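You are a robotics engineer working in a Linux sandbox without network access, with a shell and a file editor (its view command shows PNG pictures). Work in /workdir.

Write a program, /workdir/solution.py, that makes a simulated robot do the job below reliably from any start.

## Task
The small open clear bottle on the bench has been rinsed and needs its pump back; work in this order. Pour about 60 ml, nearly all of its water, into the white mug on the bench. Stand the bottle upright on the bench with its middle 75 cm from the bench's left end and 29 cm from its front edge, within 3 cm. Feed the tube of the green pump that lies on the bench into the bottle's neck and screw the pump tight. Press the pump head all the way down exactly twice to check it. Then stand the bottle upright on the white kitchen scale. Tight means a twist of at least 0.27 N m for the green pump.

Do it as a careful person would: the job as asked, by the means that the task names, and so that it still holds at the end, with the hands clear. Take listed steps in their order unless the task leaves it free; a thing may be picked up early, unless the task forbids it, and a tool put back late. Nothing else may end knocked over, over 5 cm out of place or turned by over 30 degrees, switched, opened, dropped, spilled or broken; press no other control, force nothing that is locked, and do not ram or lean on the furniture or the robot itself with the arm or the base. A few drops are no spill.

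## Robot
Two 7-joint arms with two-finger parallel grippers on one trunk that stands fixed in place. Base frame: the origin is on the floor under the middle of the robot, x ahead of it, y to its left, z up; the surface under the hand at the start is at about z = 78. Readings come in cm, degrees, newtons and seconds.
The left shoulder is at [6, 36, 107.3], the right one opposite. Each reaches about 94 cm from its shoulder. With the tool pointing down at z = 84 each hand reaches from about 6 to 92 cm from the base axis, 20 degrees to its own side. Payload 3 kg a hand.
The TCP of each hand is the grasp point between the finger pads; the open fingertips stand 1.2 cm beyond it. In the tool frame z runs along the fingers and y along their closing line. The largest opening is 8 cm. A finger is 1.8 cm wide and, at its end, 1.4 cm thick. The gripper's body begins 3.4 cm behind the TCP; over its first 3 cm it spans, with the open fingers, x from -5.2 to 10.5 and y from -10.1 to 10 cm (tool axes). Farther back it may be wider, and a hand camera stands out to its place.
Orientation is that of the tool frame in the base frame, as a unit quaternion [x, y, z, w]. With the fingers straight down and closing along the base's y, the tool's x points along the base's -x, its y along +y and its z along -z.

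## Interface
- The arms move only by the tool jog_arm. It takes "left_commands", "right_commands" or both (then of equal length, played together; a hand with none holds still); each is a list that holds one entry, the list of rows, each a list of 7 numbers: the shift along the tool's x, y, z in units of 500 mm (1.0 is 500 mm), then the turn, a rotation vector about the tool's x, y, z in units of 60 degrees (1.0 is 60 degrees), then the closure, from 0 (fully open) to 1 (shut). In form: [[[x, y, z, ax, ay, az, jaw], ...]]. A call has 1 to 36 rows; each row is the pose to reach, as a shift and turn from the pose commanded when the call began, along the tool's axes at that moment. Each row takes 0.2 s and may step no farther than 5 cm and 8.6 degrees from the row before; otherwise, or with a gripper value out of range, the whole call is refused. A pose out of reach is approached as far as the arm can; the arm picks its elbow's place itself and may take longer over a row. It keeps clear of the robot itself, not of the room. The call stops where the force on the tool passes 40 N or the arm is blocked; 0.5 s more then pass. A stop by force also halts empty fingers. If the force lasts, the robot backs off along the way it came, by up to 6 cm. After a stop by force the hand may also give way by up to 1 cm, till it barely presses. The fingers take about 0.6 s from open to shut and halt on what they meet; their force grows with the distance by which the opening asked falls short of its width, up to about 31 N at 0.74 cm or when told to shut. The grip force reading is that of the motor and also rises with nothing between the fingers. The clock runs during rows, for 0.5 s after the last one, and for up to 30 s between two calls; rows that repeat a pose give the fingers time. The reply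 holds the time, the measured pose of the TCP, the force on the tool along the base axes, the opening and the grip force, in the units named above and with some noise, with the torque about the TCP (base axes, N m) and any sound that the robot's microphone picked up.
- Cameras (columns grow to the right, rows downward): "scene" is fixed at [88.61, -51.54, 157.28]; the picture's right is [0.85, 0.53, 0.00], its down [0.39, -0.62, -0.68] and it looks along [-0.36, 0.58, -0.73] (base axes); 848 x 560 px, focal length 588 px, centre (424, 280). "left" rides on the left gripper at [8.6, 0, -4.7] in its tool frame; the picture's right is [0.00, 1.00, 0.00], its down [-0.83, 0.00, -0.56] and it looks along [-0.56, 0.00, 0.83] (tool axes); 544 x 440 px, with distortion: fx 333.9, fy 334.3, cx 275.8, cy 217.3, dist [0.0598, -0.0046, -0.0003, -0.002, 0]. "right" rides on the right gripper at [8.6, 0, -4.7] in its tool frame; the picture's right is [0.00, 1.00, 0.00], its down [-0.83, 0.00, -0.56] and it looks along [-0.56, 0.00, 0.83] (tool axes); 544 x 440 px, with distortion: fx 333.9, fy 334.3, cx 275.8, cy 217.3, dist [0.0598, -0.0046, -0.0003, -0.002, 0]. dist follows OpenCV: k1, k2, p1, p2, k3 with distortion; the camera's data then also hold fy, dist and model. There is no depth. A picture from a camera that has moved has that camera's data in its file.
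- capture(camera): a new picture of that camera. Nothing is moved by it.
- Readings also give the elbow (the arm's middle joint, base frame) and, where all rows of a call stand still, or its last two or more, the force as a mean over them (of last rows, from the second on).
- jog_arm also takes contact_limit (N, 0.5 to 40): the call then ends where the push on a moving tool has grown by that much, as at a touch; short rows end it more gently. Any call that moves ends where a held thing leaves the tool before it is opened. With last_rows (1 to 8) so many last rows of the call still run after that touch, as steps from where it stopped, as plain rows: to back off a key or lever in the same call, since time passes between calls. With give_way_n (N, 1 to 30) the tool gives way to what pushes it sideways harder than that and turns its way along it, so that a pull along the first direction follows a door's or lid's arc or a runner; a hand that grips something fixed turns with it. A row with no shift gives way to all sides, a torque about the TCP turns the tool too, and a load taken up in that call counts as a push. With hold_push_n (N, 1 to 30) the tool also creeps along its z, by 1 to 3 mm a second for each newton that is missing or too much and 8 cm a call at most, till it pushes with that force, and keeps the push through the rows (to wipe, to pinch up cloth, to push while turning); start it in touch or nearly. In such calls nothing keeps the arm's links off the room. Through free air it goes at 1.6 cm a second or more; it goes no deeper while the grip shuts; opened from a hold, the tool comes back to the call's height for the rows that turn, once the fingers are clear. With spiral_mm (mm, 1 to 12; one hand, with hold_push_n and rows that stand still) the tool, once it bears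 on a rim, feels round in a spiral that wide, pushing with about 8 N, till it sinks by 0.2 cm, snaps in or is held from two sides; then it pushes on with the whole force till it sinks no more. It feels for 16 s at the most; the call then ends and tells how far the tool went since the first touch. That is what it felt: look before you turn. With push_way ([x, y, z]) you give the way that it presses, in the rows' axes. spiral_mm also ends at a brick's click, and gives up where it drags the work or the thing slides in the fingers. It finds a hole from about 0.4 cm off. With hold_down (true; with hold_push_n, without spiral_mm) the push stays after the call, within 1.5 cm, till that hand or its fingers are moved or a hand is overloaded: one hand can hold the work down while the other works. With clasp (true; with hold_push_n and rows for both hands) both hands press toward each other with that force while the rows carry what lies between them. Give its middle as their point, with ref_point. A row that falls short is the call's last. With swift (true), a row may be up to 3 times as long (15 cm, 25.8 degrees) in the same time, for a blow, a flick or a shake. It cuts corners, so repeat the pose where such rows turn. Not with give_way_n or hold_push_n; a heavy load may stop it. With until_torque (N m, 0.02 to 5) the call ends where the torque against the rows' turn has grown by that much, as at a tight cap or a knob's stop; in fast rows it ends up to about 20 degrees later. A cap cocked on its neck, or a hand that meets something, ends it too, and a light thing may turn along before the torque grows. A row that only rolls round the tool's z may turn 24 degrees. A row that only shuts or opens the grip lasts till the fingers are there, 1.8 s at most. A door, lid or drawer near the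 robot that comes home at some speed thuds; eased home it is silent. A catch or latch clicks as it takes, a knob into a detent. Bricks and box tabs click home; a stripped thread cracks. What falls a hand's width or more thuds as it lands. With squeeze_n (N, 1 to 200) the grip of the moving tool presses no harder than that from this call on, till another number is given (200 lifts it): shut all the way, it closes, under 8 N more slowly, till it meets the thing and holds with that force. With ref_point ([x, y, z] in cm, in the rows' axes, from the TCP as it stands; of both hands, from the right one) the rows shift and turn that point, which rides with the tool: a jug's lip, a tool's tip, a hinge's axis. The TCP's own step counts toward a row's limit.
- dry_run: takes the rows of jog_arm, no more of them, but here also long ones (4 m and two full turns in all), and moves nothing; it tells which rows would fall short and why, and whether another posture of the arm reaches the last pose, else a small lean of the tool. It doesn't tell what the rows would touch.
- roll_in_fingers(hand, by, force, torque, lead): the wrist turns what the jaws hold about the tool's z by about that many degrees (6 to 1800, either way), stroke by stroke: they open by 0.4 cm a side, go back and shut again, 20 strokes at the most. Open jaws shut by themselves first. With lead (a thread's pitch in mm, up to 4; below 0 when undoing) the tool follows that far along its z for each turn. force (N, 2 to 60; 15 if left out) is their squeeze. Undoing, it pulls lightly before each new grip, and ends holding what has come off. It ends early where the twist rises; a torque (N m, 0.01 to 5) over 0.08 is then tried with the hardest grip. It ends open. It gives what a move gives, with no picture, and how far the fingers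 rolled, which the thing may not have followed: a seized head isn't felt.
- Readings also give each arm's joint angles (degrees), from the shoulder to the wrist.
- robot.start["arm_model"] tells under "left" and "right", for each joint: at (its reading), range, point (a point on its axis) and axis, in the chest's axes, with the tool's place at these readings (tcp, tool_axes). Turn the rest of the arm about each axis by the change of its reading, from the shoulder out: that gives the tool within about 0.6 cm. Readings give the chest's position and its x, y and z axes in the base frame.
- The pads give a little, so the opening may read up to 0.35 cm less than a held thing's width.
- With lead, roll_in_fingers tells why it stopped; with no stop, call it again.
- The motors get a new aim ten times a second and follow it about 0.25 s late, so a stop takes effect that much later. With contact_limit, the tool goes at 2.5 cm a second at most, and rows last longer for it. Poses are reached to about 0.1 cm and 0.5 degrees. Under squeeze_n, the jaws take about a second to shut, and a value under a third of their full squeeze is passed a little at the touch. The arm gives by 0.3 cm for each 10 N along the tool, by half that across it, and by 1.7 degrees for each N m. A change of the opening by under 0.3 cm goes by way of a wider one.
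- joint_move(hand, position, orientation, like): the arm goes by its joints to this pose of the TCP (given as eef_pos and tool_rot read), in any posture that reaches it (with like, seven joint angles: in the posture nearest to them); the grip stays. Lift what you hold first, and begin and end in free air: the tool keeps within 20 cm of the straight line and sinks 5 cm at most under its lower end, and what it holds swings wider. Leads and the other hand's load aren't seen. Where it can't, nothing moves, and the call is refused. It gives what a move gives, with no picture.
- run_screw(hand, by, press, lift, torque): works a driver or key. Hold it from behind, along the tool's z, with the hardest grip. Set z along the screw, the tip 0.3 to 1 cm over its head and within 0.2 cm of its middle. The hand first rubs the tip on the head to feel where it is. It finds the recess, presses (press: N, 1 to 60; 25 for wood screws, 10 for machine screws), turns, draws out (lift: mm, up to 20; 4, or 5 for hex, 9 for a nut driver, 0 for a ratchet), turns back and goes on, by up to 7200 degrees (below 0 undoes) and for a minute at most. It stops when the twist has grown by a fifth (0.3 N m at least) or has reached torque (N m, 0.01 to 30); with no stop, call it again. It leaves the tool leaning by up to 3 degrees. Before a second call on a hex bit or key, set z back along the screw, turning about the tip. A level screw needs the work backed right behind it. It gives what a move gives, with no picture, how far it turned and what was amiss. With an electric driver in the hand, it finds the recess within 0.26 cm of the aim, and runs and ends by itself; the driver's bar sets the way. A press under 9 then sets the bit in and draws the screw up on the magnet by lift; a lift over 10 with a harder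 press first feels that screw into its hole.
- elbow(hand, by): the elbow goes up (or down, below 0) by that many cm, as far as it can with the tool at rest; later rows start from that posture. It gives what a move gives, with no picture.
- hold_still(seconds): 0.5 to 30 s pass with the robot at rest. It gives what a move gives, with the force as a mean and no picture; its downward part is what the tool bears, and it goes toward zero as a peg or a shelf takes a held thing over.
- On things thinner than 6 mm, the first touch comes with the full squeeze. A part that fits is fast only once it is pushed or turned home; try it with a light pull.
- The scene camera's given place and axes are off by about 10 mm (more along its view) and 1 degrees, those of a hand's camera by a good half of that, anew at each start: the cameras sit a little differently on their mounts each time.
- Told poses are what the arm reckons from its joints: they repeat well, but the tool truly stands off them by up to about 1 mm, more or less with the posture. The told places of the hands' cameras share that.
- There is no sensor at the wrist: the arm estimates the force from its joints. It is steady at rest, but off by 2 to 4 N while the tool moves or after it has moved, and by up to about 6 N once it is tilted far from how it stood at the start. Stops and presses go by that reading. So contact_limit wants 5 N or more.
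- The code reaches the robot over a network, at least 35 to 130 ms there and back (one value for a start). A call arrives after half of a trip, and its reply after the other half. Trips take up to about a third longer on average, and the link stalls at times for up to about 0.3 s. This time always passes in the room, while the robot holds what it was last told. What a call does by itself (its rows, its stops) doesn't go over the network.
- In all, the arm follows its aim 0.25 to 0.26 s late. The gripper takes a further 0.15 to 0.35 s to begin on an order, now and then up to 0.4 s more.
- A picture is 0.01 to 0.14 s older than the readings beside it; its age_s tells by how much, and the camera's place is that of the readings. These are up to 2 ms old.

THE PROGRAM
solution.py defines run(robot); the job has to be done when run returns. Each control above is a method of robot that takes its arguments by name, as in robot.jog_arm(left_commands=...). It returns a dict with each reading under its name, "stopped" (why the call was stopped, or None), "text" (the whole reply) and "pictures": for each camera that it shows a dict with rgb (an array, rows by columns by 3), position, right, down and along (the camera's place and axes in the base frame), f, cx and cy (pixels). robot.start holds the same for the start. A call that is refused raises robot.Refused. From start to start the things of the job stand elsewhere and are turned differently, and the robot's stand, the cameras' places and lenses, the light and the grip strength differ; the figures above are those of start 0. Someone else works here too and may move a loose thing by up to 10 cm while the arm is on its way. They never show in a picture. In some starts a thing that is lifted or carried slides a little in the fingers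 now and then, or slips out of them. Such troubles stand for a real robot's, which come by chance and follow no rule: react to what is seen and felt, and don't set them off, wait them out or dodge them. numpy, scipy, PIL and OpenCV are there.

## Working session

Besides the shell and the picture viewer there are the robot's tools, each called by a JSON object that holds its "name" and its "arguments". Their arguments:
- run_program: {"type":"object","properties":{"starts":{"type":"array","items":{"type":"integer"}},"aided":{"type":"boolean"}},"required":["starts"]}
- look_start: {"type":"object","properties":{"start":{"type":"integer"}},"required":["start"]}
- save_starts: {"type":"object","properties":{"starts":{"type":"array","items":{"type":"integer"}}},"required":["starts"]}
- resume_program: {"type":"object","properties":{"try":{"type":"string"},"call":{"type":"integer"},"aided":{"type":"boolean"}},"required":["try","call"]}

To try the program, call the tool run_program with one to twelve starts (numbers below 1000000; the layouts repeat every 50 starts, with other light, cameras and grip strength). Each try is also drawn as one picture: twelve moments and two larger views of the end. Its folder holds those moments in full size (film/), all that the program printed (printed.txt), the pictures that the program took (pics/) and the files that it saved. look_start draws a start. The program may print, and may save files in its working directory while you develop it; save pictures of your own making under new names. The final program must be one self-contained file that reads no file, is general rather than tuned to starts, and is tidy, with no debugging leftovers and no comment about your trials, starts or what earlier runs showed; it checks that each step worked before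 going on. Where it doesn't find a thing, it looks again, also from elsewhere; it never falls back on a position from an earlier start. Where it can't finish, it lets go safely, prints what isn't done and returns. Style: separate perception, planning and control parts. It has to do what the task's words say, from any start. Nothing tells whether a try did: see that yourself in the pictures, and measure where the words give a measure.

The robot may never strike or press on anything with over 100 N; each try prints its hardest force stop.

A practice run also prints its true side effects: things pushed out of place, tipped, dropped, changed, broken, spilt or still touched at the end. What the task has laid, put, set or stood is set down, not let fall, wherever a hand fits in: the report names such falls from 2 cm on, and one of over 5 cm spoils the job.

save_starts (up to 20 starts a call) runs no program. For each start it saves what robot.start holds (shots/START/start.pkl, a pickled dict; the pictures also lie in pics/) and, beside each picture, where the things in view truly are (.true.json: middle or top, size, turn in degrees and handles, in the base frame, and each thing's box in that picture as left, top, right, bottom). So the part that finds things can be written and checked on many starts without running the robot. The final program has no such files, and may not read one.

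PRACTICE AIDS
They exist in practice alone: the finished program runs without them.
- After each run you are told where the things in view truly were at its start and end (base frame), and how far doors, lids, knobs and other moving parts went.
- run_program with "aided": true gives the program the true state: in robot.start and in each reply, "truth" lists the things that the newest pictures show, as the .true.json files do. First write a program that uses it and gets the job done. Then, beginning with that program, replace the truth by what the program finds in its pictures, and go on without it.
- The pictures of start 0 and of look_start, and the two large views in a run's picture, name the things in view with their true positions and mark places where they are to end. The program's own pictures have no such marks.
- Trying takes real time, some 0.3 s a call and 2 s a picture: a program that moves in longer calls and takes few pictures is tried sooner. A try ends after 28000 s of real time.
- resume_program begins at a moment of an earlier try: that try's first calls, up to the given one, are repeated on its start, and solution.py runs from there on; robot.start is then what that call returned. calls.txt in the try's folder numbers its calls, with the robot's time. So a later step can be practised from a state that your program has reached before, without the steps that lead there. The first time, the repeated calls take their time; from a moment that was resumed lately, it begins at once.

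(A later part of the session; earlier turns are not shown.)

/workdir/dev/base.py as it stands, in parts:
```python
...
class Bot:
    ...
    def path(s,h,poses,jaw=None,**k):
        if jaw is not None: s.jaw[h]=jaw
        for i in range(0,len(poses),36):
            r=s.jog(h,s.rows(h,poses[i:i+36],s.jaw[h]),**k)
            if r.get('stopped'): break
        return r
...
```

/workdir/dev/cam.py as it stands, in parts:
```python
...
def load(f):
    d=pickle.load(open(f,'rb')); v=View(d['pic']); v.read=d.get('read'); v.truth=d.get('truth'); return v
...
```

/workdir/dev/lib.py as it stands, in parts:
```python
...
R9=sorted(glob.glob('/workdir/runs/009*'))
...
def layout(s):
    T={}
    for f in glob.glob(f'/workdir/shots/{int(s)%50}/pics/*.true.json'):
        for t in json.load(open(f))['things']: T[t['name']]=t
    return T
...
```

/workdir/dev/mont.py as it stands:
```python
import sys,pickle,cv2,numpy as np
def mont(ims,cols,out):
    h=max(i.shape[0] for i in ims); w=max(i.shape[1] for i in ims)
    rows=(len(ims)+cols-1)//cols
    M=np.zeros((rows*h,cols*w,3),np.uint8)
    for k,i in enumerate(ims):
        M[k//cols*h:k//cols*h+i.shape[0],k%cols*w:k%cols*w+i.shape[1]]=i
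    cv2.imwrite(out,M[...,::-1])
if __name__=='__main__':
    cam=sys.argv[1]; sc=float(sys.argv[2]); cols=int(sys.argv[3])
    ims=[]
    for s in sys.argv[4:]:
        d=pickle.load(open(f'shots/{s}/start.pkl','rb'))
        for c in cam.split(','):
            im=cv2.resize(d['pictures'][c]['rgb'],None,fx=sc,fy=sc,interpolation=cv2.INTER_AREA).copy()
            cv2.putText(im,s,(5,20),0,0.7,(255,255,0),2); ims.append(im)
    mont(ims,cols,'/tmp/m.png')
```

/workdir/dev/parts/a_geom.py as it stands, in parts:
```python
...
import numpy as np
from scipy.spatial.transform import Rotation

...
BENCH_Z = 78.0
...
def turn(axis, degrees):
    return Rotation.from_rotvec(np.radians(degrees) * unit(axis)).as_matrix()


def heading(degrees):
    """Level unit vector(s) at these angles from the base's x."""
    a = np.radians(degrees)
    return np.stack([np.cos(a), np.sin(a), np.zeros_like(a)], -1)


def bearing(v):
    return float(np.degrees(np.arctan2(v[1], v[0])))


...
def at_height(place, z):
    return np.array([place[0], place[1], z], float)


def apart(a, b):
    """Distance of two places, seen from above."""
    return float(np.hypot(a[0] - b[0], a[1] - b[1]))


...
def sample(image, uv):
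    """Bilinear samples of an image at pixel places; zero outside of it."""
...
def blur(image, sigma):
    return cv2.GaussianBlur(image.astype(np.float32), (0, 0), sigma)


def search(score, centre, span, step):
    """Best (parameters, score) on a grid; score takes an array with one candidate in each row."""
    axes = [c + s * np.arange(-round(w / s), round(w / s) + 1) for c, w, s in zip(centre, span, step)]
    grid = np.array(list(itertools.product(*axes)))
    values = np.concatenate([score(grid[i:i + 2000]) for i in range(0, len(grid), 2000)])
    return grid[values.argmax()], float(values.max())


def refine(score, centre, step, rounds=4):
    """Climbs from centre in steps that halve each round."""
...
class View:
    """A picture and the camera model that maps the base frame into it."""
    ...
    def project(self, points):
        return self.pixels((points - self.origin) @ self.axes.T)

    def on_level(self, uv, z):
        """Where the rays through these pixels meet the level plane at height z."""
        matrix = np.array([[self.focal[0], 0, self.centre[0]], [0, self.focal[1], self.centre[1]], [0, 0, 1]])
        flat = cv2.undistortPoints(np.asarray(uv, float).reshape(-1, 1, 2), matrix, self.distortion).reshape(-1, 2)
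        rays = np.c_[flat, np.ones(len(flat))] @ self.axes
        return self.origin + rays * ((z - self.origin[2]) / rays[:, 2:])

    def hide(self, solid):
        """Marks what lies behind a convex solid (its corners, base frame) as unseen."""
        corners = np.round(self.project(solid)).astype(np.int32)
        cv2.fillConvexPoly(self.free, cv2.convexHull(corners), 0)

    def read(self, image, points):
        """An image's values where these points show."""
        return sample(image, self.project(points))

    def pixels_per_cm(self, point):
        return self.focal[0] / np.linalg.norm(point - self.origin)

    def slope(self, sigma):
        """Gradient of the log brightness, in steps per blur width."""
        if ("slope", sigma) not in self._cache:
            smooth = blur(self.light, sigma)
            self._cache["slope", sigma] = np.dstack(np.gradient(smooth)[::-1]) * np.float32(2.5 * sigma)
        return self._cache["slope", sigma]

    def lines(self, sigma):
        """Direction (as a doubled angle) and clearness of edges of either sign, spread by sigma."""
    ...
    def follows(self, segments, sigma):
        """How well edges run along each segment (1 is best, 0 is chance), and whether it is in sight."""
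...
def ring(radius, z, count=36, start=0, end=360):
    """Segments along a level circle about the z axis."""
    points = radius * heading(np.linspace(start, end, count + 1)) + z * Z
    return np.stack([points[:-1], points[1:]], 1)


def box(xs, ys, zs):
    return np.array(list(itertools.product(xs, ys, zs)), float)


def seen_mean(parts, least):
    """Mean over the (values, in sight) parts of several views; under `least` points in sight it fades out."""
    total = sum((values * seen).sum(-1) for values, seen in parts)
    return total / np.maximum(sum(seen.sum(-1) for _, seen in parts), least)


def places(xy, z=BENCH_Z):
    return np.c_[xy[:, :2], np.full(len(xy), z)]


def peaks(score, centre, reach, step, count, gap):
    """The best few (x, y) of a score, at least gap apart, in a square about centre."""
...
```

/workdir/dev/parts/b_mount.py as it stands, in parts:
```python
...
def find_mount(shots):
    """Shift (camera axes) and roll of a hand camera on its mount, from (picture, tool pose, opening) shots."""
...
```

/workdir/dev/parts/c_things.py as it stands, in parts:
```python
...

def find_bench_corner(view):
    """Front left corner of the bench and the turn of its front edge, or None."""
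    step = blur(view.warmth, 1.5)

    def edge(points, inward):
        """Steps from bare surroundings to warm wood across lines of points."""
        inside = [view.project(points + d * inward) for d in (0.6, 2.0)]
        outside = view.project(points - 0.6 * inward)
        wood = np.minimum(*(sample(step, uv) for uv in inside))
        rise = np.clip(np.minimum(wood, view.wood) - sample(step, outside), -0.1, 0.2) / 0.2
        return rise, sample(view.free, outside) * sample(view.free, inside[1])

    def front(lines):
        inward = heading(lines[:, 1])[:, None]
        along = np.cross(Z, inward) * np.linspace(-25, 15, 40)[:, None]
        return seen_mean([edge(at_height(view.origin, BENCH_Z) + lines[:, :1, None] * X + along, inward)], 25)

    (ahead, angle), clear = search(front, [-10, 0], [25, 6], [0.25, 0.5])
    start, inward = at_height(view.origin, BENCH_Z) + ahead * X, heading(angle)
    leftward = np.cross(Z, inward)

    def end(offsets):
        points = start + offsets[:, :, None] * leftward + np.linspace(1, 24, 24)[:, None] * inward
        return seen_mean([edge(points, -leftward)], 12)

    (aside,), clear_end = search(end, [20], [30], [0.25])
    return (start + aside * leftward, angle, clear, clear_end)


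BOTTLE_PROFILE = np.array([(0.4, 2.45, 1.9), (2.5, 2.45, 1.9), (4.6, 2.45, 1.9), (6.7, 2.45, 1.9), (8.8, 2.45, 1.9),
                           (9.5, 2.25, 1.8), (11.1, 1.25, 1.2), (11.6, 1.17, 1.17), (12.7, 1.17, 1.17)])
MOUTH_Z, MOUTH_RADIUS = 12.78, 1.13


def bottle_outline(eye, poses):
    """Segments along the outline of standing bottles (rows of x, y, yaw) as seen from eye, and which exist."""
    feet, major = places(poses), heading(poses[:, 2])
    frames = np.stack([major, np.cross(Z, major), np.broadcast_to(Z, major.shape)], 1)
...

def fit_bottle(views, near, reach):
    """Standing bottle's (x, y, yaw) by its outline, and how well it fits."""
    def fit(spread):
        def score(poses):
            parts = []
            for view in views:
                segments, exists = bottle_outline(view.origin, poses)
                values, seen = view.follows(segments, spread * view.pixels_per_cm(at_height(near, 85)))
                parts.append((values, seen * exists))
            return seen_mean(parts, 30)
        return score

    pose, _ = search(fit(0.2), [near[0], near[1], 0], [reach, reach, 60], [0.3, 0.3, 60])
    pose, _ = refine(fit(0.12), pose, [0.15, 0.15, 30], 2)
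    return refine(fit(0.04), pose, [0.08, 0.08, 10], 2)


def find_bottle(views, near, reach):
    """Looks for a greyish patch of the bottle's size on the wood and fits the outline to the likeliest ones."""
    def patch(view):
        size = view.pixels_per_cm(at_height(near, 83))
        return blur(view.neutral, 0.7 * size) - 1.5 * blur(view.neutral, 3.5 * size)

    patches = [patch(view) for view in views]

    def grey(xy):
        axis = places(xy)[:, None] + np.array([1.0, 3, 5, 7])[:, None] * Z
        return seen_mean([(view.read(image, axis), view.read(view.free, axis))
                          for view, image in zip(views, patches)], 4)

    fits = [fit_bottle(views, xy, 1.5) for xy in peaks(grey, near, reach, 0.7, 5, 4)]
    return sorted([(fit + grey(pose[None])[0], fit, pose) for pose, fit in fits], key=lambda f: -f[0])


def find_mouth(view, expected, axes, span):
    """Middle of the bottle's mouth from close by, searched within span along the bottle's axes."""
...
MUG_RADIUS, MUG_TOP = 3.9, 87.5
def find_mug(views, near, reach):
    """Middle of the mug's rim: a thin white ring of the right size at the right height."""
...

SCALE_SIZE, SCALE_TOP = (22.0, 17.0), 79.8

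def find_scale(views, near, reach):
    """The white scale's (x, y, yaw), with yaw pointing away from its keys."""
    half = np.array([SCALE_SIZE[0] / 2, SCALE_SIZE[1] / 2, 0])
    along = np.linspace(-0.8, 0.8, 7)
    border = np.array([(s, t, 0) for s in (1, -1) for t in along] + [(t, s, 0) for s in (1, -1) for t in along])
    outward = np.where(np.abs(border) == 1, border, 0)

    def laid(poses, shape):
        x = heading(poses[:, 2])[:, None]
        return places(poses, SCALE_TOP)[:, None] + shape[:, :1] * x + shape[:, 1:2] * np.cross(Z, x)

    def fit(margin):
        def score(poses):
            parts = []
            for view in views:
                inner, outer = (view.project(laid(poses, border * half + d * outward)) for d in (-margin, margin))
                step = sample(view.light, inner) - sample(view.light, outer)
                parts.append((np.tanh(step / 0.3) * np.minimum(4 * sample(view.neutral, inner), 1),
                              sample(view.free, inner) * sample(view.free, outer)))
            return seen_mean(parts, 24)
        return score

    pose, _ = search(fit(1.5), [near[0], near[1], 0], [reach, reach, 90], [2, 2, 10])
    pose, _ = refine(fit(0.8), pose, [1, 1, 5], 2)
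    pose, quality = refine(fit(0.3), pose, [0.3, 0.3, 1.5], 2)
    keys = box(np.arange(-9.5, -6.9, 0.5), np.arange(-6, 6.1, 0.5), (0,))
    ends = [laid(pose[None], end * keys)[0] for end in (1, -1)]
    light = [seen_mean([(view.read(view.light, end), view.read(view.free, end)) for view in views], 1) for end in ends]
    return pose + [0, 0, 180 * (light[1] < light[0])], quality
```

View /tmp/m.png

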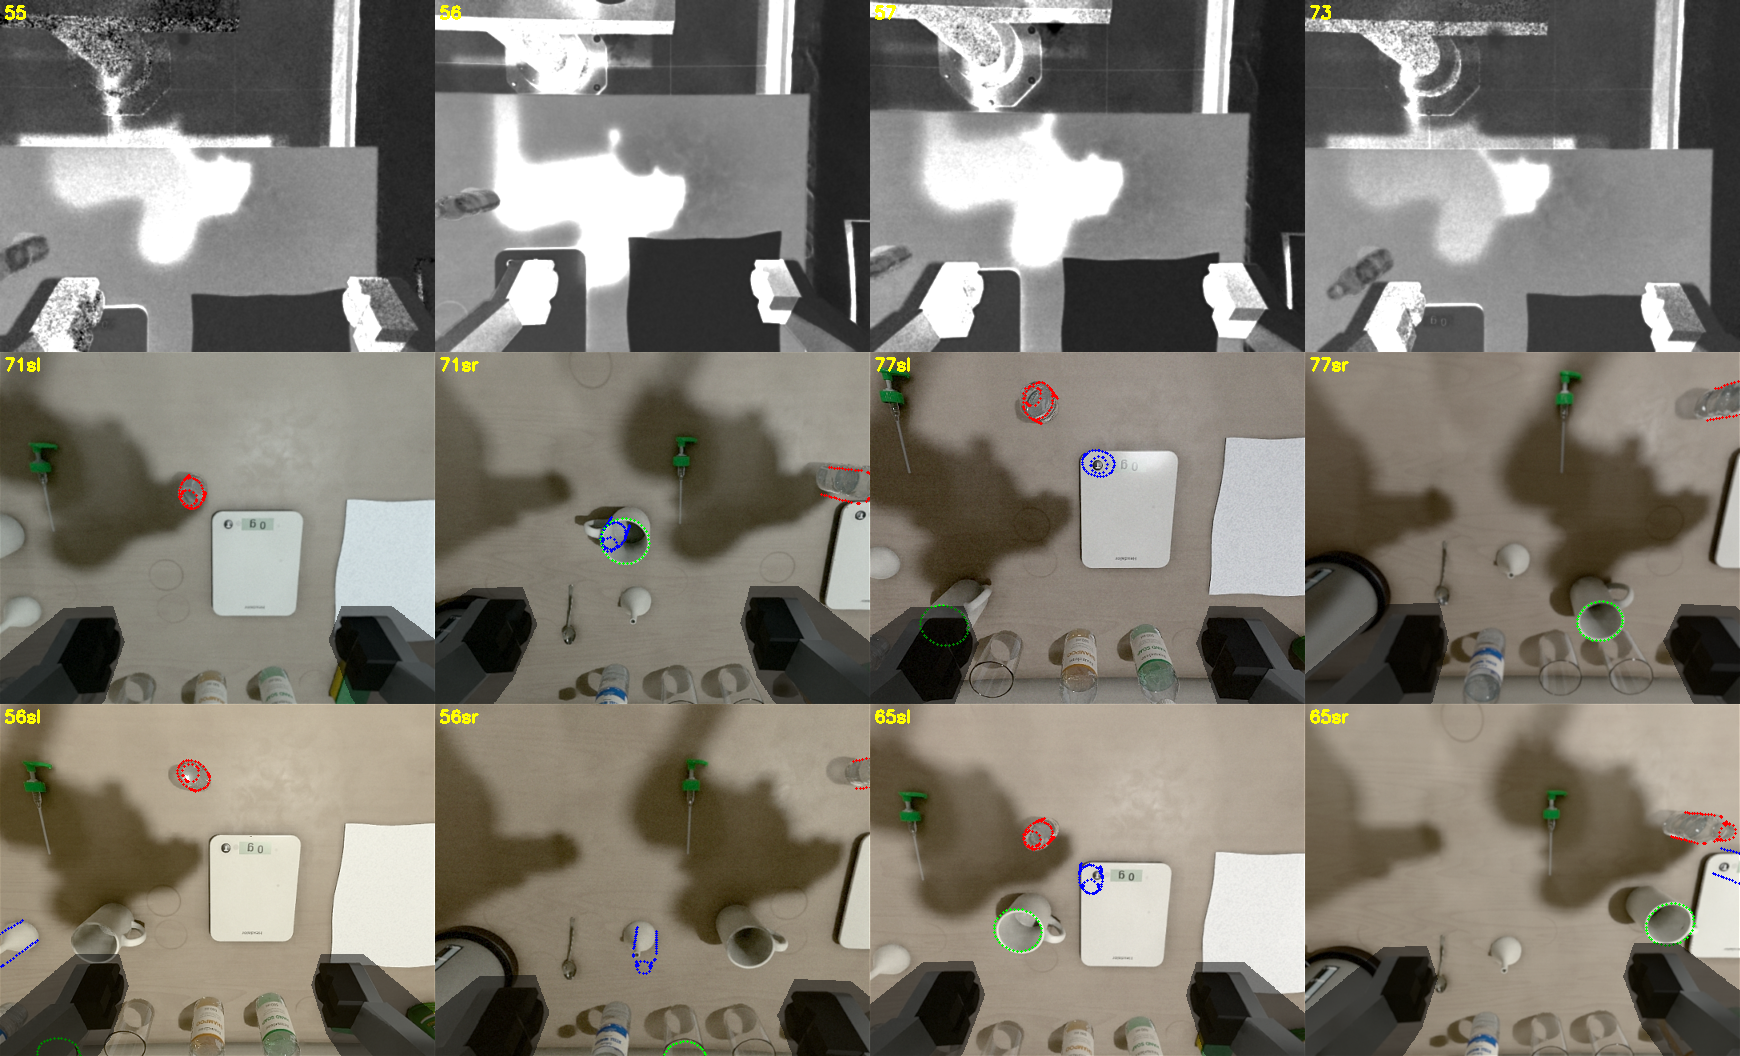

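```bash
cd /workdir && python3 - <<'E'
f='dev/parts/c_things.py'; s=open(f).read()
a=s.index('def find_bench_corner'); b=s.index('BOTTLE_PROFILE =')
s=s[:a]+'''def find_bench_corner(view):
    """Front left corner of the bench and the direction from its front edge inward, or None."""
    red, warmth = blur(np.log(view.rgb[..., 0] + 6), 0.7), blur(view.warmth, 1.0)

    def edge(points, inward):
        """A step up in red or in warmth across each line of points, with wood behind it."""
        inner, outer = view.project(points + 0.4 * inward), view.project(points - 0.4 * inward)
        rise = np.maximum(sample(red, inner) - sample(red, outer), 2 * (sample(warmth, inner) - sample(warmth, outer)))
        wood = np.min([view.read(warmth, points + d * inward) for d in (0.8, 2.5, 5)], 0) > view.wood - 0.1
        return seen_mean([(np.tanh(rise / 0.25) * wood, sample(view.free, inner) * sample(view.free, outer))],
                         0.6 * points.shape[1])

    below = at_height(view.origin, BENCH_Z)

    def front(lines):
        inward = heading(lines[:, 1])[:, None]
        along = np.cross(Z, inward) * np.linspace(-25, 20, 46)[:, None]
        return edge(below + lines[:, :1, None] * X + along, inward)

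    (ahead, angle), front_fit = search(front, [-10, 0], [25, 6], [0.2, 0.5])
    start, inward = below + ahead * X, heading(angle)
    leftward = np.cross(Z, inward)
    (aside,), end_fit = search(
        lambda offsets: edge(start + offsets[:, :, None] * leftward + np.arange(1.0, 21)[:, None] * inward, -leftward),
        [20], [30], [0.2])
    return (start + aside * leftward, angle, front_fit, end_fit)


def agree(fits):
    """Mean place and fit of several views' (place, fit, share in sight); the best seen decides further entries."""
    weights = np.array([share ** 2 + 1e-6 for _, _, share in fits])
    place = np.array(fits[weights.argmax()][0])
    place[:2] = np.average([p[:2] for p, _, _ in fits], 0, weights)
    return place, float(np.average([fit for _, fit, _ in fits], 0, weights))


'''+s[b:]
a=s.index('def fit_bottle'); b=s.index('def find_bottle')
s=s[:a]+'''def fit_bottle(view, near, reach):
    """Standing bottle's (x, y, yaw) by its outline, how well that fits, and the share of it in sight."""
    def fit(spread):
        def score(poses):
            segments, exists = bottle_outline(view.origin, poses)
            values, seen = view.follows(segments, spread * view.pixels_per_cm(at_height(near, 85)))
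            return seen_mean([(values, seen * exists)], 30)
        return score

    pose, _ = search(fit(0.2), [near[0], near[1], 0], [reach, reach, 60], [0.3, 0.3, 60])
    pose, _ = refine(fit(0.12), pose, [0.15, 0.15, 30], 2)
    pose, quality = refine(fit(0.04), pose, [0.08, 0.08, 10], 2)
    segments, exists = bottle_outline(view.origin, pose[None])
    return pose, quality, float(view.read(view.free, segments[exists]).mean())


'''+s[b:]
s=s.replace('''    fits = [fit_bottle(views, xy, 1.5) for xy in peaks(grey, near, reach, 0.7, 5, 4)]
''','''    fits = [agree([fit_bottle(view, xy, 1.5) for view in views]) for xy in peaks(grey, near, reach, 0.7, 5, 4)]
''')
a=s.index('    def fit(spread):\n        def score(xy):\n            middles'); b=s.index('SCALE_SIZE, SCALE_TOP')
s=s[:a]+'''    def rim(view, spread, xy):
        return view.follows(places(xy, MUG_TOP)[:, None, None] + edges,
                            spread * view.pixels_per_cm(at_height(near, MUG_TOP)))

    def white_rim(view, xy):
        inner, top, outer = (view.project(places(xy, MUG_TOP)[:, None] + (MUG_RADIUS + d) * spokes)
                             for d in (-0.9, -0.2, 0.5))
        ridge = sample(view.light, top) - (sample(view.light, inner) + sample(view.light, outer)) / 2
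        white = np.clip(ridge / 0.3, -1, 1), sample(view.free, inner) * sample(view.free, outer)
        return (seen_mean([rim(view, 0.06, xy)], 20) + seen_mean([white], 10)) / 2

    def fit(view, xy):
        xy, _ = search(lambda grid: white_rim(view, grid), xy, [1.2, 1.2], [0.15, 0.15])
        xy, quality = refine(lambda grid: white_rim(view, grid), xy, [0.08, 0.08], 2)
        return xy, quality, float(rim(view, 0.06, xy[None])[1].mean())

    rough = peaks(lambda xy: seen_mean([rim(view, 0.3, xy) for view in views], 30), near, reach, 0.5, 6, 3)
    return sorted((agree([fit(view, xy) for view in views]) for xy in rough), key=lambda f: -f[1])


'''+s[b:]
a=s.index('    keys = box(')
s=s[:a]+'''    keys = box(np.arange(-9.5, -6.9, 0.3), np.arange(-6.5, 6.6, 0.3), (0,))
    dark = [sum((view.read(view.free, band) * (view.read(view.light - blur(view.light, 8), band) < -0.3)).sum()
                for view in views) for band in (laid(pose[None], end * keys)[0] for end in (1, -1))]
    return pose + [0, 0, 180 * (dark[1] > dark[0])], quality
'''
open(f,'w').write(s)
E
cat > /tmp/z.py <<'E'
import sys; sys.path.insert(0,'/workdir/dev')
from lib import *
for d in R9:
    T=layout(d[-2:]); B=np.array(T['bench']['top']); t0=time.time()
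    c,ang,q1,q2=find_bench_corner(view(d,'corner')); t1=time.time()
    V=[view(d,'sl'),view(d,'sr')]; G=B+[-22,5,0]
    fb=find_bottle(V,G+[0,5,0],30); t2=time.time(); tb=T['clear bottle']; tm=np.array(T['mug']['centre'])-1.9*heading(T['mug']['yaw'])
    fm=find_mug(V,G+[15,0,0],32); t3=time.time()
    fs,qs=find_scale(V,G+[10,15,0],24); t4=time.time()
    print(d[-2:],'corner',(c-B-[-51,80,0])[:2],ang,'%.2f %.2f'%(q1,q2),'| bottle',fb[0][2][:2]-tb['centre'][:2],'%.2f %.2f / %.2f %.2f'%(*fb[0][:2],*fb[1][:2]),'| mug',fm[0][0]-tm[:2],'%.2f/%.2f'%(fm[0][1],fm[1][1]),'| scale',fs[2],'%.2f'%qs)
for d in R9:
    T=layout(d[-2:]); tb=T['clear bottle']; tc=np.array(tb['centre']); tm=np.array(T['mug']['centre'])-1.9*heading(T['mug']['yaw'])
    fb=find_bottle([view(d,'top')],tc+[3,2,0],14); v=view(d,'side'); p,q,_=fit_bottle(v,tc+[1,1,0],3); Rz=turn(Z,-bearing(v.tool[1][:,2]))
    v=view(d,'at'); m,qm=find_mouth(v,at_height(tc,90.78),np.eye(3),[.8,.8,.4])
    v=view(d,'lifted'); tl=v.truth['clear bottle']['centre']; ml,ql=find_mouth(v,np.array(tl)+6.38*Z,np.eye(3),[.6,.6,1.6])
    fm=[find_mug([view(d,n)],tm,5) for n in('mug','mug2')]
    print(d[-2:],'top',fb[0][2][:2]-tc[:2],'%3.0f'%((fb[0][2][2]-tb['yaw']+90)%180-90),'%.2f %.2f/%.2f %.2f'%(*fb[0][:2],*fb[1][:2]),'| side',(Rz@(at_height(p,tc[2])-tc))[:2],'%.2f'%q,'| at',Rz@(m-at_height(tc,90.78)),'%.2f'%qm,'| lift',Rz@(ml-tl-6.38*Z),'%.2f'%ql,'| mug',*[f'{f[0][0]-tm[:2]} {f[0][1]:.2f}' for f in fm])
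E
python3 /tmp/z.py
```

```text
51 corner [-0.08 -0.29] 0.0 0.90 0.93 | bottle [-0.02 -0.14] 1.13 0.58 / 0.46 0.21 | mug [-0.05  0.22] 0.95/0.63 | scale 0.25 0.88
52 corner [-0.07 -0.38] -0.5 0.93 0.97 | bottle [-0.08 -0.09] 0.90 0.69 / 0.53 0.43 | mug [ 0.45 -0.13] 0.94/0.45 | scale 0.0 0.74
53 corner [-0.1  -0.22] 0.0 0.98 0.98 | bottle [-0.09 -0.45] 1.07 0.66 / 0.53 0.29 | mug [ 0.11 -0.18] 0.97/0.62 | scale 0.0 0.92
54 corner [-0.28  0.03] 0.5 0.94 0.97 | bottle [-0.03 -0.08] 0.98 0.59 / 0.53 0.22 | mug [-0.13  0.08] 0.96/0.45 | scale 0.0 0.98
55 corner [ 0.08 -0.65] 0.0 0.98 0.97 | bottle [ 0.21 -0.28] 0.85 0.65 / 0.51 0.20 | mug [-0.12 -0.32] 0.96/0.61 | scale 0.0 0.83
56 corner [-0.23 -0.25] -0.5 0.89 0.95 | bottle [-0.21 -0.6 ] 0.96 0.62 / 0.59 0.24 | mug [-0.38  0.2 ] 0.74/0.71 | scale 0.0 0.76
57 corner [-1.01 -0.14] 0.0 0.91 0.94 | bottle [-0.28 -0.03] 0.86 0.66 / 0.63 0.32 | mug [0.38 0.13] 0.88/0.41 | scale -0.25 0.73
58 corner [0.04 0.11] 0.0 0.98 0.96 | bottle [0.07 0.11] 1.08 0.67 / 0.42 0.29 | mug [-0.17 -0.22] 0.97/0.64 | scale 0.0 0.98
65 corner [-0.03 -0.46] 0.0 0.91 0.96 | bottle [-0.19 -0.38] 1.01 0.72 / 0.52 0.42 | mug [-0.46 -0.4 ] 0.96/0.60 | scale 0.0 0.73
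71 corner [ 0.47 -0.35] 0.0 0.92 0.97 | bottle [ 0.22 -0.06] 0.92 0.63 / 0.76 0.47 | mug [-0.38  0.09] 0.94/0.45 | scale 0.0 0.85
73 corner [-0.12  0.23] 0.0 0.98 0.94 | bottle [-0.23 -0.11] 0.86 0.52 / 0.60 0.37 | mug [-0.1   0.26] 0.98/0.59 | scale 0.0 0.98
77 corner [-0.29 -0.08] 0.5 0.94 0.95 | bottle [-0.04  0.19] 0.70 0.43 / 0.68 0.55 | mug [-0.36  0.2 ] 0.83/0.48 | scale 0.0 0.98
51 top [ 0.09 -0.11]   7 1.24 0.68/0.32 0.27 | side [-0.07 -0.11] 0.67 | at [ 0.01 -0.1   0.02] 0.69 | lift [ 0.05 -0.16  0.07] 0.62 | mug [ 0.11 -0.11] 0.75 [ 0.28 -0.04] 0.65
52 top [-0.1   0.05]   7 1.44 0.78/0.22 0.21 | side [ 0.09 -0.06] 0.64 | at [-0.01 -0.05  0.07] 0.52 | lift [ 0.26 -0.03 -0.08] 0.50 | mug [ 0.11 -0.04] 0.86 [ 0.18 -0.28] 0.82
53 top [-0.11  0.05]   9 1.41 0.76/0.46 0.44 | side [-0.09 -0.  ] 0.54 | at [ 0.12 -0.08 -0.15] 0.54 | lift [-0.11 -0.    0.03] 0.55 | mug [-0.15  0.  ] 0.82 [ 0.08 -0.2 ] 0.86
54 top [-0.07  0.01]   4 1.31 0.65/0.29 0.29 | side [ 0.27 -0.12] 0.65 | at [-0.11 -0.08 -0.02] 0.56 | lift [-0.12 -0.07 -0.03] 0.56 | mug [ 0.04 -0.35] 0.65 [ 0.22 -0.11] 0.77
55 top [-0.28 -0.1 ] -12 1.21 0.64/0.29 0.27 | side [-0.51  0.14] 0.65 | at [-0.09  0.06 -0.09] 0.61 | lift [-0.12  0.14 -0.13] 0.59 | mug [-0.46 -0.04] 0.51 [-0.2  -0.05] 0.63
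56 top [-0.05 -0.05]  -7 1.17 0.69/0.43 0.47 | side [ 0.07 -0.04] 0.60 | at [-0.14  0.07  0.03] 0.57 | lift [-0.5  -0.76 -1.6 ] 0.00 | mug [ 0.07 -0.04] 0.87 [0.11 0.11] 0.80
57 top [-0.26  0.13]  -9 1.15 0.79/0.41 0.36 | side [-0.13 -0.02] 0.48 | at [-0.15  0.02  0.05] 0.47 | lift [-0.28  0.03  0.04] 0.47 | mug [-0.19  0.03] 0.78 [ 0.04 -0.15] 0.84
58 top [-0.18  0.01]  -2 1.46 0.80/0.39 0.37 | side [-0.12 -0.03] 0.56 | at [-0.08 -0.03 -0.04] 0.52 | lift [-0.12 -0.01 -0.03] 0.53 | mug [-0.19 -0.04] 0.63 [ 0.   -0.24] 0.88
65 top [-0.1   0.05]   6 1.26 0.70/0.59 0.48 | side [-0.11  0.06] 0.65 | at [-0.12  0.03  0.03] 0.58 | lift [-0.07  0.03 -0.08] 0.54 | mug [-0.15  0.22] 0.87 [0.   0.27] 0.91
71 top [0.09 0.05]  -6 1.33 0.69/0.47 0.46 | side [0.4  0.04] 0.58 | at [-0.19  0.05  0.11] 0.48 | lift [-0.16  0.1   0.15] 0.51 | mug [-0.08  0.16] 0.59 [0.04 0.  ] 0.81
73 top [ 0.01 -0.1 ]  -8 1.20 0.71/0.27 0.23 | side [-0.27 -0.08] 0.64 | at [-0.2  -0.01  0.02] 0.63 | lift [-0.08 -0.05  0.06] 0.68 | mug [-0.32 -0.08] 0.87 [-0.15  0.15] 0.85
77 top [-0.17 -0.03]  -2 1.28 0.66/0.30 0.23 | side [-0.24 -0.03] 0.55 | at [ 0.06 -0.07 -0.11] 0.41 | lift [-0.11 -0.04 -0.06] 0.44 | mug [-0.15  0.  ] 0.93 [-0.19  0.  ] 0.81
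```

```bash
cd /workdir && python3 - <<'E'
f='dev/parts/a_geom.py'; s=open(f).read()
a=s.index('def seen_mean'); b=s.index('def places')
s=s[:a]+'''def seen_mean(values, seen, least):
    """Mean of the values that are in sight; with fewer than `least` of them it fades out."""
    return (values * seen).sum(-1) / np.maximum(seen.sum(-1), least)


'''+s[b:]
open(f,'w').write(s)
E
cat > dev/parts/c_things.py <<'E'


def hide_fingers(view, tool, opening):
    tcp, axes = tool
    for side in (1, -1):
        tip = box((-0.95, 0.95), side * (opening / 2 + np.array([-0.02, 1.5])), (-0.6, 1.25))
        root = box((-1.2, 1.2), side * (opening / 2 + np.array([0.7, 3.2])), (-2.4,))
        view.hide(tcp + np.vstack([tip, root]) @ axes.T)


def find_bench_corner(view):
    """Front left corner of the bench and the direction from its front edge inward, or None."""
    red, warmth = blur(np.log(view.rgb[..., 0] + 6), 0.7), blur(view.warmth, 1.0)

    def edge(points, inward):
        """A step up in red or in warmth across each line of points, with wood behind it."""
        inner, outer = view.project(points + 0.4 * inward), view.project(points - 0.4 * inward)
        rise = np.maximum(sample(red, inner) - sample(red, outer), 2 * (sample(warmth, inner) - sample(warmth, outer)))
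        wood = np.min([view.read(warmth, points + d * inward) for d in (0.8, 2.5, 5)], 0) > view.wood - 0.1
        return seen_mean(np.tanh(rise / 0.25) * wood, sample(view.free, inner) * sample(view.free, outer),
                         0.6 * points.shape[1])

    below = at_height(view.origin, BENCH_Z)

    def front(lines):
        inward = heading(lines[:, 1])[:, None]
        along = np.cross(Z, inward) * np.linspace(-25, 20, 46)[:, None]
        return edge(below + lines[:, :1, None] * X + along, inward)

    (ahead, angle), front_fit = search(front, [-10, 0], [25, 6], [0.2, 0.5])
    start, inward = below + ahead * X, heading(angle)
    leftward = np.cross(Z, inward)
    (aside,), end_fit = search(
        lambda offsets: edge(start + offsets[:, :, None] * leftward + np.arange(1.0, 21)[:, None] * inward, -leftward),
        [20], [30], [0.2])
    return (start + aside * leftward, angle) if min(front_fit, end_fit) > 0.65 else None


BOTTLE_PROFILE = np.array([(0.4, 2.45, 1.9), (2.5, 2.45, 1.9), (4.6, 2.45, 1.9), (6.7, 2.45, 1.9), (8.8, 2.45, 1.9),
                           (9.5, 2.25, 1.8), (11.1, 1.25, 1.2), (11.6, 1.17, 1.17), (12.7, 1.17, 1.17)])
MOUTH_Z, MOUTH_RADIUS = 12.78, 1.15


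def bottle_outline(eye, poses):
    """Segments along the outline of standing bottles (rows of x, y, yaw) as seen from eye, and which exist."""
    feet, major = places(poses), heading(poses[:, 2])
    frames = np.stack([major, np.cross(Z, major), np.broadcast_to(Z, major.shape)], 1)
    ex, ey, ez = np.einsum("nij,nj->in", frames, eye - feet)[..., None]
    share = np.array([0, 1, 1, 2, 2, 3]) / 3
    low, high = BOTTLE_PROFILE[:-1, None], BOTTLE_PROFILE[1:, None]
    z, a, b = (low + (high - low) * share[:, None]).reshape(-1, 3).T
    dz, da, db = np.repeat((high - low)[:, 0], len(share), 0).T
    grazing = (a * b - (z - ez) * (da * b + a * db) / (2 * dz)) / (np.hypot(b * ex, a * ey) + 1e-6)
    segments, exists = [], []
    for side in (1, -1):
        angle = np.arctan2(a * ey, b * ex) + side * np.arccos(grazing.clip(-1, 1))
        points = np.stack([a * np.cos(angle), b * np.sin(angle), np.broadcast_to(z, angle.shape)], -1)
        segments.append(points.reshape(len(poses), -1, 2, 3))
        exists.append((np.abs(grazing) < 0.9).reshape(len(poses), -1, 2).all(-1))
    steep = np.hypot(ex, ey) < 0.45 * ez
    for shape, shows in ((ring(MOUTH_RADIUS, MOUTH_Z, 12), np.ones_like(steep)),
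                         (ring(1, 8.8, 32) * [2.42, 1.87, 1], steep)):
        segments.append(np.broadcast_to(shape, (len(poses),) + shape.shape))
        exists.append(np.repeat(shows, len(shape), 1))
    return feet[:, None, None] + np.concatenate(segments, 1) @ frames[:, None], np.concatenate(exists, 1)


def fit_bottle(view, near, reach):
    """A standing bottle's (x, y, yaw) by its outline, and how well that fits."""
    def fit(spread):
        def score(poses):
            segments, exists = bottle_outline(view.origin, poses)
            values, seen = view.follows(segments, spread * view.pixels_per_cm(at_height(near, 85)))
            return seen_mean(values, seen * exists, 0.85 * exists.sum(1))
        return score

    pose, _ = search(fit(0.2), [near[0], near[1], 0], [reach, reach, 60], [0.3, 0.3, 60])
    pose, _ = refine(fit(0.12), pose, [0.15, 0.15, 30], 2)
    return refine(fit(0.04), pose, [0.08, 0.08, 10], 2)


def find_bottle(view, near, reach, allowed):
    """The bottle from above: a greyish patch on the wood with the bottle's outline and many edges in it."""
    size = view.pixels_per_cm(at_height(near, 83))
    patch = blur(view.neutral, 0.7 * size) - 1.5 * blur(view.neutral, 3.5 * size)

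    def grey(xy):
        axis = places(xy)[:, None] + np.array([1.0, 3, 5, 7])[:, None] * Z
        return np.where(allowed(xy), seen_mean(view.read(patch, axis), view.read(view.free, axis), 4), -np.inf)

    fits = [fit_bottle(view, xy, 1.5) for xy in peaks(grey, near, reach, 0.7, 5, 4)]
    return max(((pose, fit + grey(pose[None])[0]) for pose, fit in fits), key=lambda f: f[1], default=(None, 0))


def find_mouth(view, expected, axes, span):
    """Middle of the bottle's mouth from close by, searched within span along the bottle's axes, and the fit."""
    eye = bearing((view.origin - expected) @ axes)
    shape = np.concatenate([ring(MOUTH_RADIUS, 0, 48), ring(1.05, 0.02, 16, eye - 100, eye + 100),
                            ring(1.06, -1.53, 8, eye + 135, eye + 225), ring(1.29, -1.32, 12, eye - 70, eye + 70)])

    def fit(sigma):
        return lambda shifts: seen_mean(*view.follows(expected + (shifts[:, None, None] + shape) @ axes.T, sigma), 60)

    shift, _ = search(fit(4), [0, 0, 0], span, [0.08, 0.08, 0.08])
    shift, _ = refine(fit(2), shift, [0.06, 0.04, 0.04], 2)
    shift, quality = refine(fit(1), shift, [0.03, 0.02, 0.02], 3)
    return expected + axes @ shift, quality


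MUG_RADIUS, MUG_TOP = 3.9, 87.5


def find_mug(view, near, reach, allowed, share=0.85):
    """Middle of the mug's rim, a thin white ring of which at least that share is in sight, and the fit."""
    edges = np.concatenate([ring(MUG_RADIUS, 0, 24), ring(MUG_RADIUS - 0.42, 0, 24)])
    spokes = heading(np.arange(0, 360, 15.0))
    size = view.pixels_per_cm(at_height(near, MUG_TOP))

    def fit(spread):
        def score(xy):
            middles = places(xy, MUG_TOP)[:, None]
            inner, top, outer = (view.project(middles + (MUG_RADIUS + d) * spokes) for d in (-0.9, -0.2, 0.5))
            ridge = sample(view.light, top) - (sample(view.light, inner) + sample(view.light, outer)) / 2
            white = seen_mean(np.clip(ridge / 0.3, -1, 1), sample(view.free, top), share * len(spokes))
            round_ = seen_mean(*view.follows(middles[:, None] + edges, spread * size), share * len(edges))
            return np.where(allowed(xy), (round_ + white) / 2, -np.inf)
        return score

    fits = [refine(fit(0.06), xy, [0.2, 0.2], 3) for xy in peaks(fit(0.25), near, reach, 0.4, 5, 3)]
    return max(fits, key=lambda f: f[1], default=(None, 0))


SCALE_HALF, SCALE_TOP = np.array([11.0, 8.5, 0]), 79.8


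def find_scale(view, near, reach, share=0.85):
    """The white scale's (x, y, yaw), with yaw pointing away from its keys, and the fit."""
    along = np.linspace(-0.8, 0.8, 9)
    border = np.array([(s, t, 0) for s in (1, -1) for t in along] + [(t, s, 0) for s in (1, -1) for t in along])
    outward = np.where(np.abs(border) == 1, border, 0)

    def laid(poses, shape):
        x = heading(poses[:, 2])[:, None]
        return places(poses, SCALE_TOP)[:, None] + shape[:, :1] * x + shape[:, 1:2] * np.cross(Z, x)

    def fit(margin):
        def score(poses):
            inner, outer = (view.project(laid(poses, border * SCALE_HALF + d * outward)) for d in (-margin, margin))
            step = np.tanh((sample(view.light, inner) - sample(view.light, outer)) / 0.3)
            return seen_mean(step * np.minimum(4 * sample(view.neutral, inner) + 0.3, 1),
                             sample(view.free, inner) * sample(view.free, outer), share * len(border))
        return score

    pose, _ = search(fit(1.5), [near[0], near[1], 0], [reach, reach, 90], [1.5, 1.5, 10])
    pose, _ = refine(fit(0.8), pose, [1, 1, 5], 2)
    pose, quality = refine(fit(0.3), pose, [0.3, 0.3, 1.5], 2)
    keys = box(np.arange(-9.5, -6.9, 0.3), np.arange(-6.5, 6.6, 0.3), (0,))
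    dark = (view.light - blur(view.light, 8) < -0.3) * view.free
    here, opposite = (view.read(dark, laid(pose[None], end * keys)).sum() for end in (1, -1))
    return pose + [0, 0, 180 * (opposite > here)], quality


def disc(radius, z, x=0.0):
    return radius * heading(np.arange(0, 360, 15.0)) + [x, 0, z]


COLLAR_RADIUS, HEAD_TOP, TUBE_TIP, STROKE = 1.39, 3.88, -11.8, 1.1


def pump_parts(pressed):
    """Convex parts (corners, green or not) of the pump: origin in the collar, z toward the head, x along the spout."""
    sunk = pressed * Z
    return [(np.vstack([disc(COLLAR_RADIUS, -0.73), disc(COLLAR_RADIUS, 0.62), disc(1.27, 0.73)]), True),
            (np.vstack([disc(0.89, 0.73), disc(0.89, 0.92)]), False),
            (np.vstack([disc(0.3, 0.92), disc(0.3, 2.36) - sunk]), False),
            (np.vstack([disc(0.6, 2.36), disc(0.6, 3.3)]) - sunk, True),
            (np.vstack([disc(0.8, 3.25), disc(0.95, 3.52), disc(0.77, HEAD_TOP),
                        disc(0.38, 3.27, 2.6), disc(0.38, 3.6, 2.6)]) - sunk, True)]


def fit_pump(view, pose_of, starts, steps, pressed=0.0):
    """Fits the pump's green silhouette; pose_of turns parameters into (origin, axes). Gives them and the overlap."""
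    parts = pump_parts(pressed)
    origin, axes = pose_of(starts[0])
    uv = view.project(origin + box((-3.6, 3.6), (-3.6, 3.6), (-2, 5)) @ axes.T)
    u0, v0 = np.maximum(uv.min(0), 0).astype(int)
    u1, v1 = np.maximum(uv.max(0), 0).astype(int)
    free = view.free[v0:v1, u0:u1]
    green = np.clip((view.green[v0:v1, u0:u1] - 0.22) / 0.3, 0, 1) * free
    if green.sum() < 20:
        return np.array(starts[0], float), 0.0

    def overlap(parameters):
        origin, axes = pose_of(parameters)
        eye = (view.origin - origin) @ axes[:, 2]
        drawn = np.zeros(free.shape, np.uint8)
        for corners, is_green in sorted(parts, key=lambda part: -abs(part[0][:, 2].mean() - eye)):
            outline = np.round((view.project(origin + corners @ axes.T) - [u0, v0]) * 16).astype(np.int32)
            cv2.fillConvexPoly(drawn, cv2.convexHull(outline), 255 * is_green, cv2.LINE_AA, 4)
        drawn = drawn * free / 255
        both = (drawn * green).sum()
        return float(both / (drawn.sum() + green.sum() - both))

    best = np.array(max(starts, key=overlap), float)
    simplex = np.vstack([np.zeros(len(best)), np.eye(len(best))])
    for scale in (1.0, 0.4):
        result = minimize(lambda move: -overlap(best + move * steps), simplex[0], method="Nelder-Mead",
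                          options={"initial_simplex": scale * simplex, "xatol": 0.02, "fatol": 1e-4, "maxfev": 250})
        best = best + result.x * steps
    return best, -result.fun


def lying_pump(parameters):
    """Pose of a pump on the bench from (x, y, direction of the head, roll of the spout from straight up)."""
    x, y, yaw, roll = parameters
    spout = turn(heading(yaw), roll) @ Z
    return np.array([x, y, BENCH_Z + 1.4]), np.column_stack([spout, np.cross(heading(yaw), spout), heading(yaw)])


def find_pump(view, near, reach):
    """Parameters of the lying pump, found among the strongly green patches, and the fit."""
    joined = cv2.dilate(((view.green > 0.4) * view.free).astype(np.uint8),
                        np.ones((int(1.8 * view.pixels_per_cm(at_height(near, 79))) + 1,) * 2, np.uint8))
    count, labels = cv2.connectedComponents(joined)
    fits = []
    for label in range(1, count):
        rows, columns = np.nonzero((labels == label) & (view.green > 0.4))
        if len(rows) < 25:
            continue
        spots = view.on_level(np.c_[columns, rows], BENCH_Z + 1.4)
        middle = spots.mean(0)
        if apart(middle, near) < reach and 1.2 < np.linalg.norm(spots.std(0)) < 3.2:
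            starts = [(*(middle - 1.3 * heading(yaw))[:2], yaw, roll)
                      for yaw in range(0, 360, 15) for roll in (-112, 112)]
            fits.append(fit_pump(view, lying_pump, starts, np.array([0.4, 0.4, 10, 20])))
    return max(fits, key=lambda f: f[1], default=(None, 0))
E
sed -i 's/^from scipy.spatial.transform import Rotation/from scipy.optimize import minimize\nfrom scipy.spatial.transform import Rotation/' dev/parts/a_geom.py
cat > /tmp/z.py <<'E'
import sys; sys.path.insert(0,'/workdir/dev')
from lib import *
rows={k:([],[]) for k in('bottle','mug','scale','pump')}; tt={k:0 for k in rows}
def test(tag,v,T):
    B=np.array(T['bench']['top']); G=B+[-22,5,0]; tm=np.array(T['mug']['centre'])-1.9*heading(T['mug']['yaw']); sc=B+[-10,28,0]
    ok=lambda xy:(xy[:,0]>B[0]-49)&(xy[:,0]<B[0]+14)
    okb=lambda xy:ok(xy)&(np.linalg.norm(xy[:,:2]-tm[:2],axis=1)>6)&(np.abs(xy[:,:2]-sc[:2])>[12.5,10]).any(1)
    for k,f,t in(('bottle',lambda:find_bottle(v,G+[0,5,0],30,okb),T['clear bottle']['centre']),('mug',lambda:find_mug(v,G+[15,0,0],34,ok),tm),('scale',lambda:find_scale(v,G+[10,15,0],26),sc),('pump',lambda:find_pump(v,G+[0,-10,0],45),B+[-28.87,-10,0])):
        t0=time.time(); p,q=f(); tt[k]+=time.time()-t0
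        if p is not None: e=apart(p,t); rows[k][int(e>2)].append((round(q,2),tag,round(e,1)))
n=0
for d in R9:
    for c in('sl','sr'): test(d[-2:]+c,view(d,c),layout(d[-2:])); n+=1
for s in range(0,30):
    D=pickle.load(open(f'/workdir/shots/{s}/start.pkl','rb'))
    for h in('left','right'):
        p=D['pictures'][h]; R=Rotation.from_quat(D[h+'_tool_rot']).as_matrix(); pose=(p['position']-R@[8.56,0,-4.67],R)
        v=View(p,find_mount([(p,pose,8.)])[0]); hide_fingers(v,pose,8.); test(f'{s}{h[0]}',v,layout(s)); n+=1
for k,(good,bad) in rows.items():
    print(k,'%.2fs'%(tt[k]/n),len(good),'true q pct',np.percentile([g[0] for g in good],[0,10,25,50,100]),'err',np.percentile([g[2] for g in good],[50,90,100]),'low',[(g[0],g[1]) for g in sorted(good)[:6]]); print('   false',len(bad),[(float(b[0]),b[1],b[2]) for b in sorted(bad)[::-1][:7]])
E
time python3 /tmp/z.py 2>&1 | sed 's/np.float64//g'
```

```text
bottle 0.11s 50 true q pct [0.31 0.59 0.7  0.79 1.3 ] err [0.4  0.71 1.3 ] low [(np.float32(0.31), '17l'), (np.float32(0.44), '8l'), (np.float32(0.52), '11r'), (np.float32(0.57), '7r'), (np.float32(0.58), '5l'), (np.float32(0.59), '1l')]
   false 34 [(0.7400000095367432, '77sr', 39.3), (0.7099999785423279, '57sr', 38.0), (0.6899999976158142, '56sr', 44.9), (0.6299999952316284, '14r', 39.1), (0.5899999737739563, '6r', 39.9), (0.5899999737739563, '18r', 41.4), (0.5600000023841858, '71sr', 41.1)]
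mug 0.39s 64 true q pct [0.46 0.69 0.88 0.96 0.98] err [0.4 0.8 1.3] low [(0.46, '29l'), (0.57, '53sl'), (0.58, '56sl'), (0.61, '54sr'), (0.67, '29r'), (0.69, '3l')]
   false 20 [(0.6, '23r', 12.4), (0.53, '15r', 9.8), (0.52, '28r', 11.9), (0.5, '52sl', 12.9), (0.47, '57sl', 8.2), (0.46, '16l', 42.8), (0.45, '71sl', 55.8)]
scale 0.12s 64 true q pct [0.26 0.47 0.61 0.96 0.99] err [0.4 0.8 1.4] low [(0.26, '19r'), (0.39, '53sr'), (0.39, '56sr'), (0.42, '10r'), (0.45, '20r'), (0.47, '1r')]
   false 20 [(0.42, '7r', 3.5), (0.39, '4r', 2.4), (0.39, '17r', 3.9), (0.38, '12r', 2.9), (0.34, '8r', 3.4), (0.3, '73sr', 4.0), (0.25, '55sr', 3.3)]
pump 0.03s 36 true q pct [0.75 0.81 0.83 0.85 0.88] err [0.3 0.5 0.7] low [((0.75), '71sl'), ((0.76), '71sr'), ((0.78), '54sr'), ((0.8), '52sl'), ((0.81), '52sr'), ((0.82), '53sr')]
   false 6 [(0.69, '54sl', 3.3), (0.63, '21l', 3.3), (0.58, '57sl', 4.1), (0.57, '56sl', 3.5), (0.56, '77sl', 3.4), (0.56, '51sl', 3.2)]
real	0m59.057s
user	0m54.922s
sys	0m4.212s
```

```bash
cd /workdir && cat > /tmp/z.py <<'E'
import sys; sys.path.insert(0,'/workdir/dev')
from lib import *
good,bad=[],[]
def test(tag,v,T,near=None,reach=30):
    B=np.array(T['bench']['top']); G=B+[-22,5,0]; tm=np.array(T['mug']['centre'])-1.9*heading(T['mug']['yaw']); sc=B+[-10,28,0]
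    okb=lambda xy:(xy[:,0]>B[0]-49)&(xy[:,0]<B[0]+14)&(np.linalg.norm(xy[:,:2]-tm[:2],axis=1)>6)&(np.abs(xy[:,:2]-sc[:2])>[12.5,10]).any(1)
    tb=T['clear bottle']['centre']
    for al in (okb,lambda xy:okb(xy)&(np.linalg.norm(xy[:,:2]-tb[:2],axis=1)>9)):
        p,q=find_bottle(v,G+[0,5,0],32,al)
        if p is None: continue
        pts=at_height(p,78)+np.vstack([disc(1.2,z)[::3] for z in(1,3,5,7)])
        g=np.linalg.norm(v.slope(1.0),axis=-1); busy=np.median(v.read(g,pts))
        x, y = np.meshgrid(np.arange(44.0, 90), np.arange(-40.0, 40)); P=np.dstack([x,y,0*x+78]); wl=np.percentile(v.read(v.light,P)[v.read(v.free,P)>.99],60)
        (good if apart(p,tb)<2 else bad).append((q,busy,np.median(v.read(v.light,pts))-wl,tag))
for d in R9:
    for c in('sl','sr','top'): test(d[-2:]+c,view(d,c),layout(d[-2:]))
for L in(good,bad):
    print(len(L)); print(' '.join('%s:%.2f,%.2f,%.2f'%(t,q,b,l) for q,b,l,t in sorted(L)[::-1][:(36 if L is good else 14)]))
E
python3 /tmp/z.py
```

```text
28
58top:1.45,0.07,-0.59 52top:1.43,0.13,-0.59 53top:1.40,0.05,-0.37 71top:1.33,0.15,-0.34 58sl:1.31,0.14,-0.37 53sl:1.28,0.13,-0.36 77top:1.28,0.13,-0.25 54top:1.28,0.04,-0.37 65top:1.26,0.02,-0.30 51top:1.23,0.07,-0.25 73top:1.19,0.02,-0.31 55top:1.19,0.04,-0.30 65sl:1.17,0.11,-0.27 56sl:1.17,0.08,-0.19 57top:1.15,0.17,-0.55 51sl:1.14,0.09,-0.21 56top:1.13,0.08,-0.27 57sl:1.10,0.13,-0.39 54sl:1.10,0.10,-0.25 71sl:1.09,0.12,-0.31 55sl:1.05,0.11,-0.34 73sl:1.00,0.08,-0.22 52sl:0.95,0.08,-0.37 52sr:0.92,0.10,-0.46 58sr:0.88,0.07,-0.38 54sr:0.87,0.08,-0.22 65sr:0.84,0.07,-0.29 77sl:0.81,0.16,-0.17
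44
77sr:0.74,0.05,0.21 77sr:0.74,0.05,0.21 57sr:0.71,0.05,0.36 57sr:0.71,0.05,0.36 56sr:0.69,0.04,0.36 56sr:0.69,0.04,0.36 65sr:0.56,0.05,0.35 71sr:0.55,0.05,0.35 71sr:0.55,0.05,0.35 52sr:0.54,0.04,0.30 73sr:0.54,0.04,0.33 73sr:0.54,0.04,0.33 53sr:0.53,0.33,-0.83 53sr:0.53,0.33,-0.83
```

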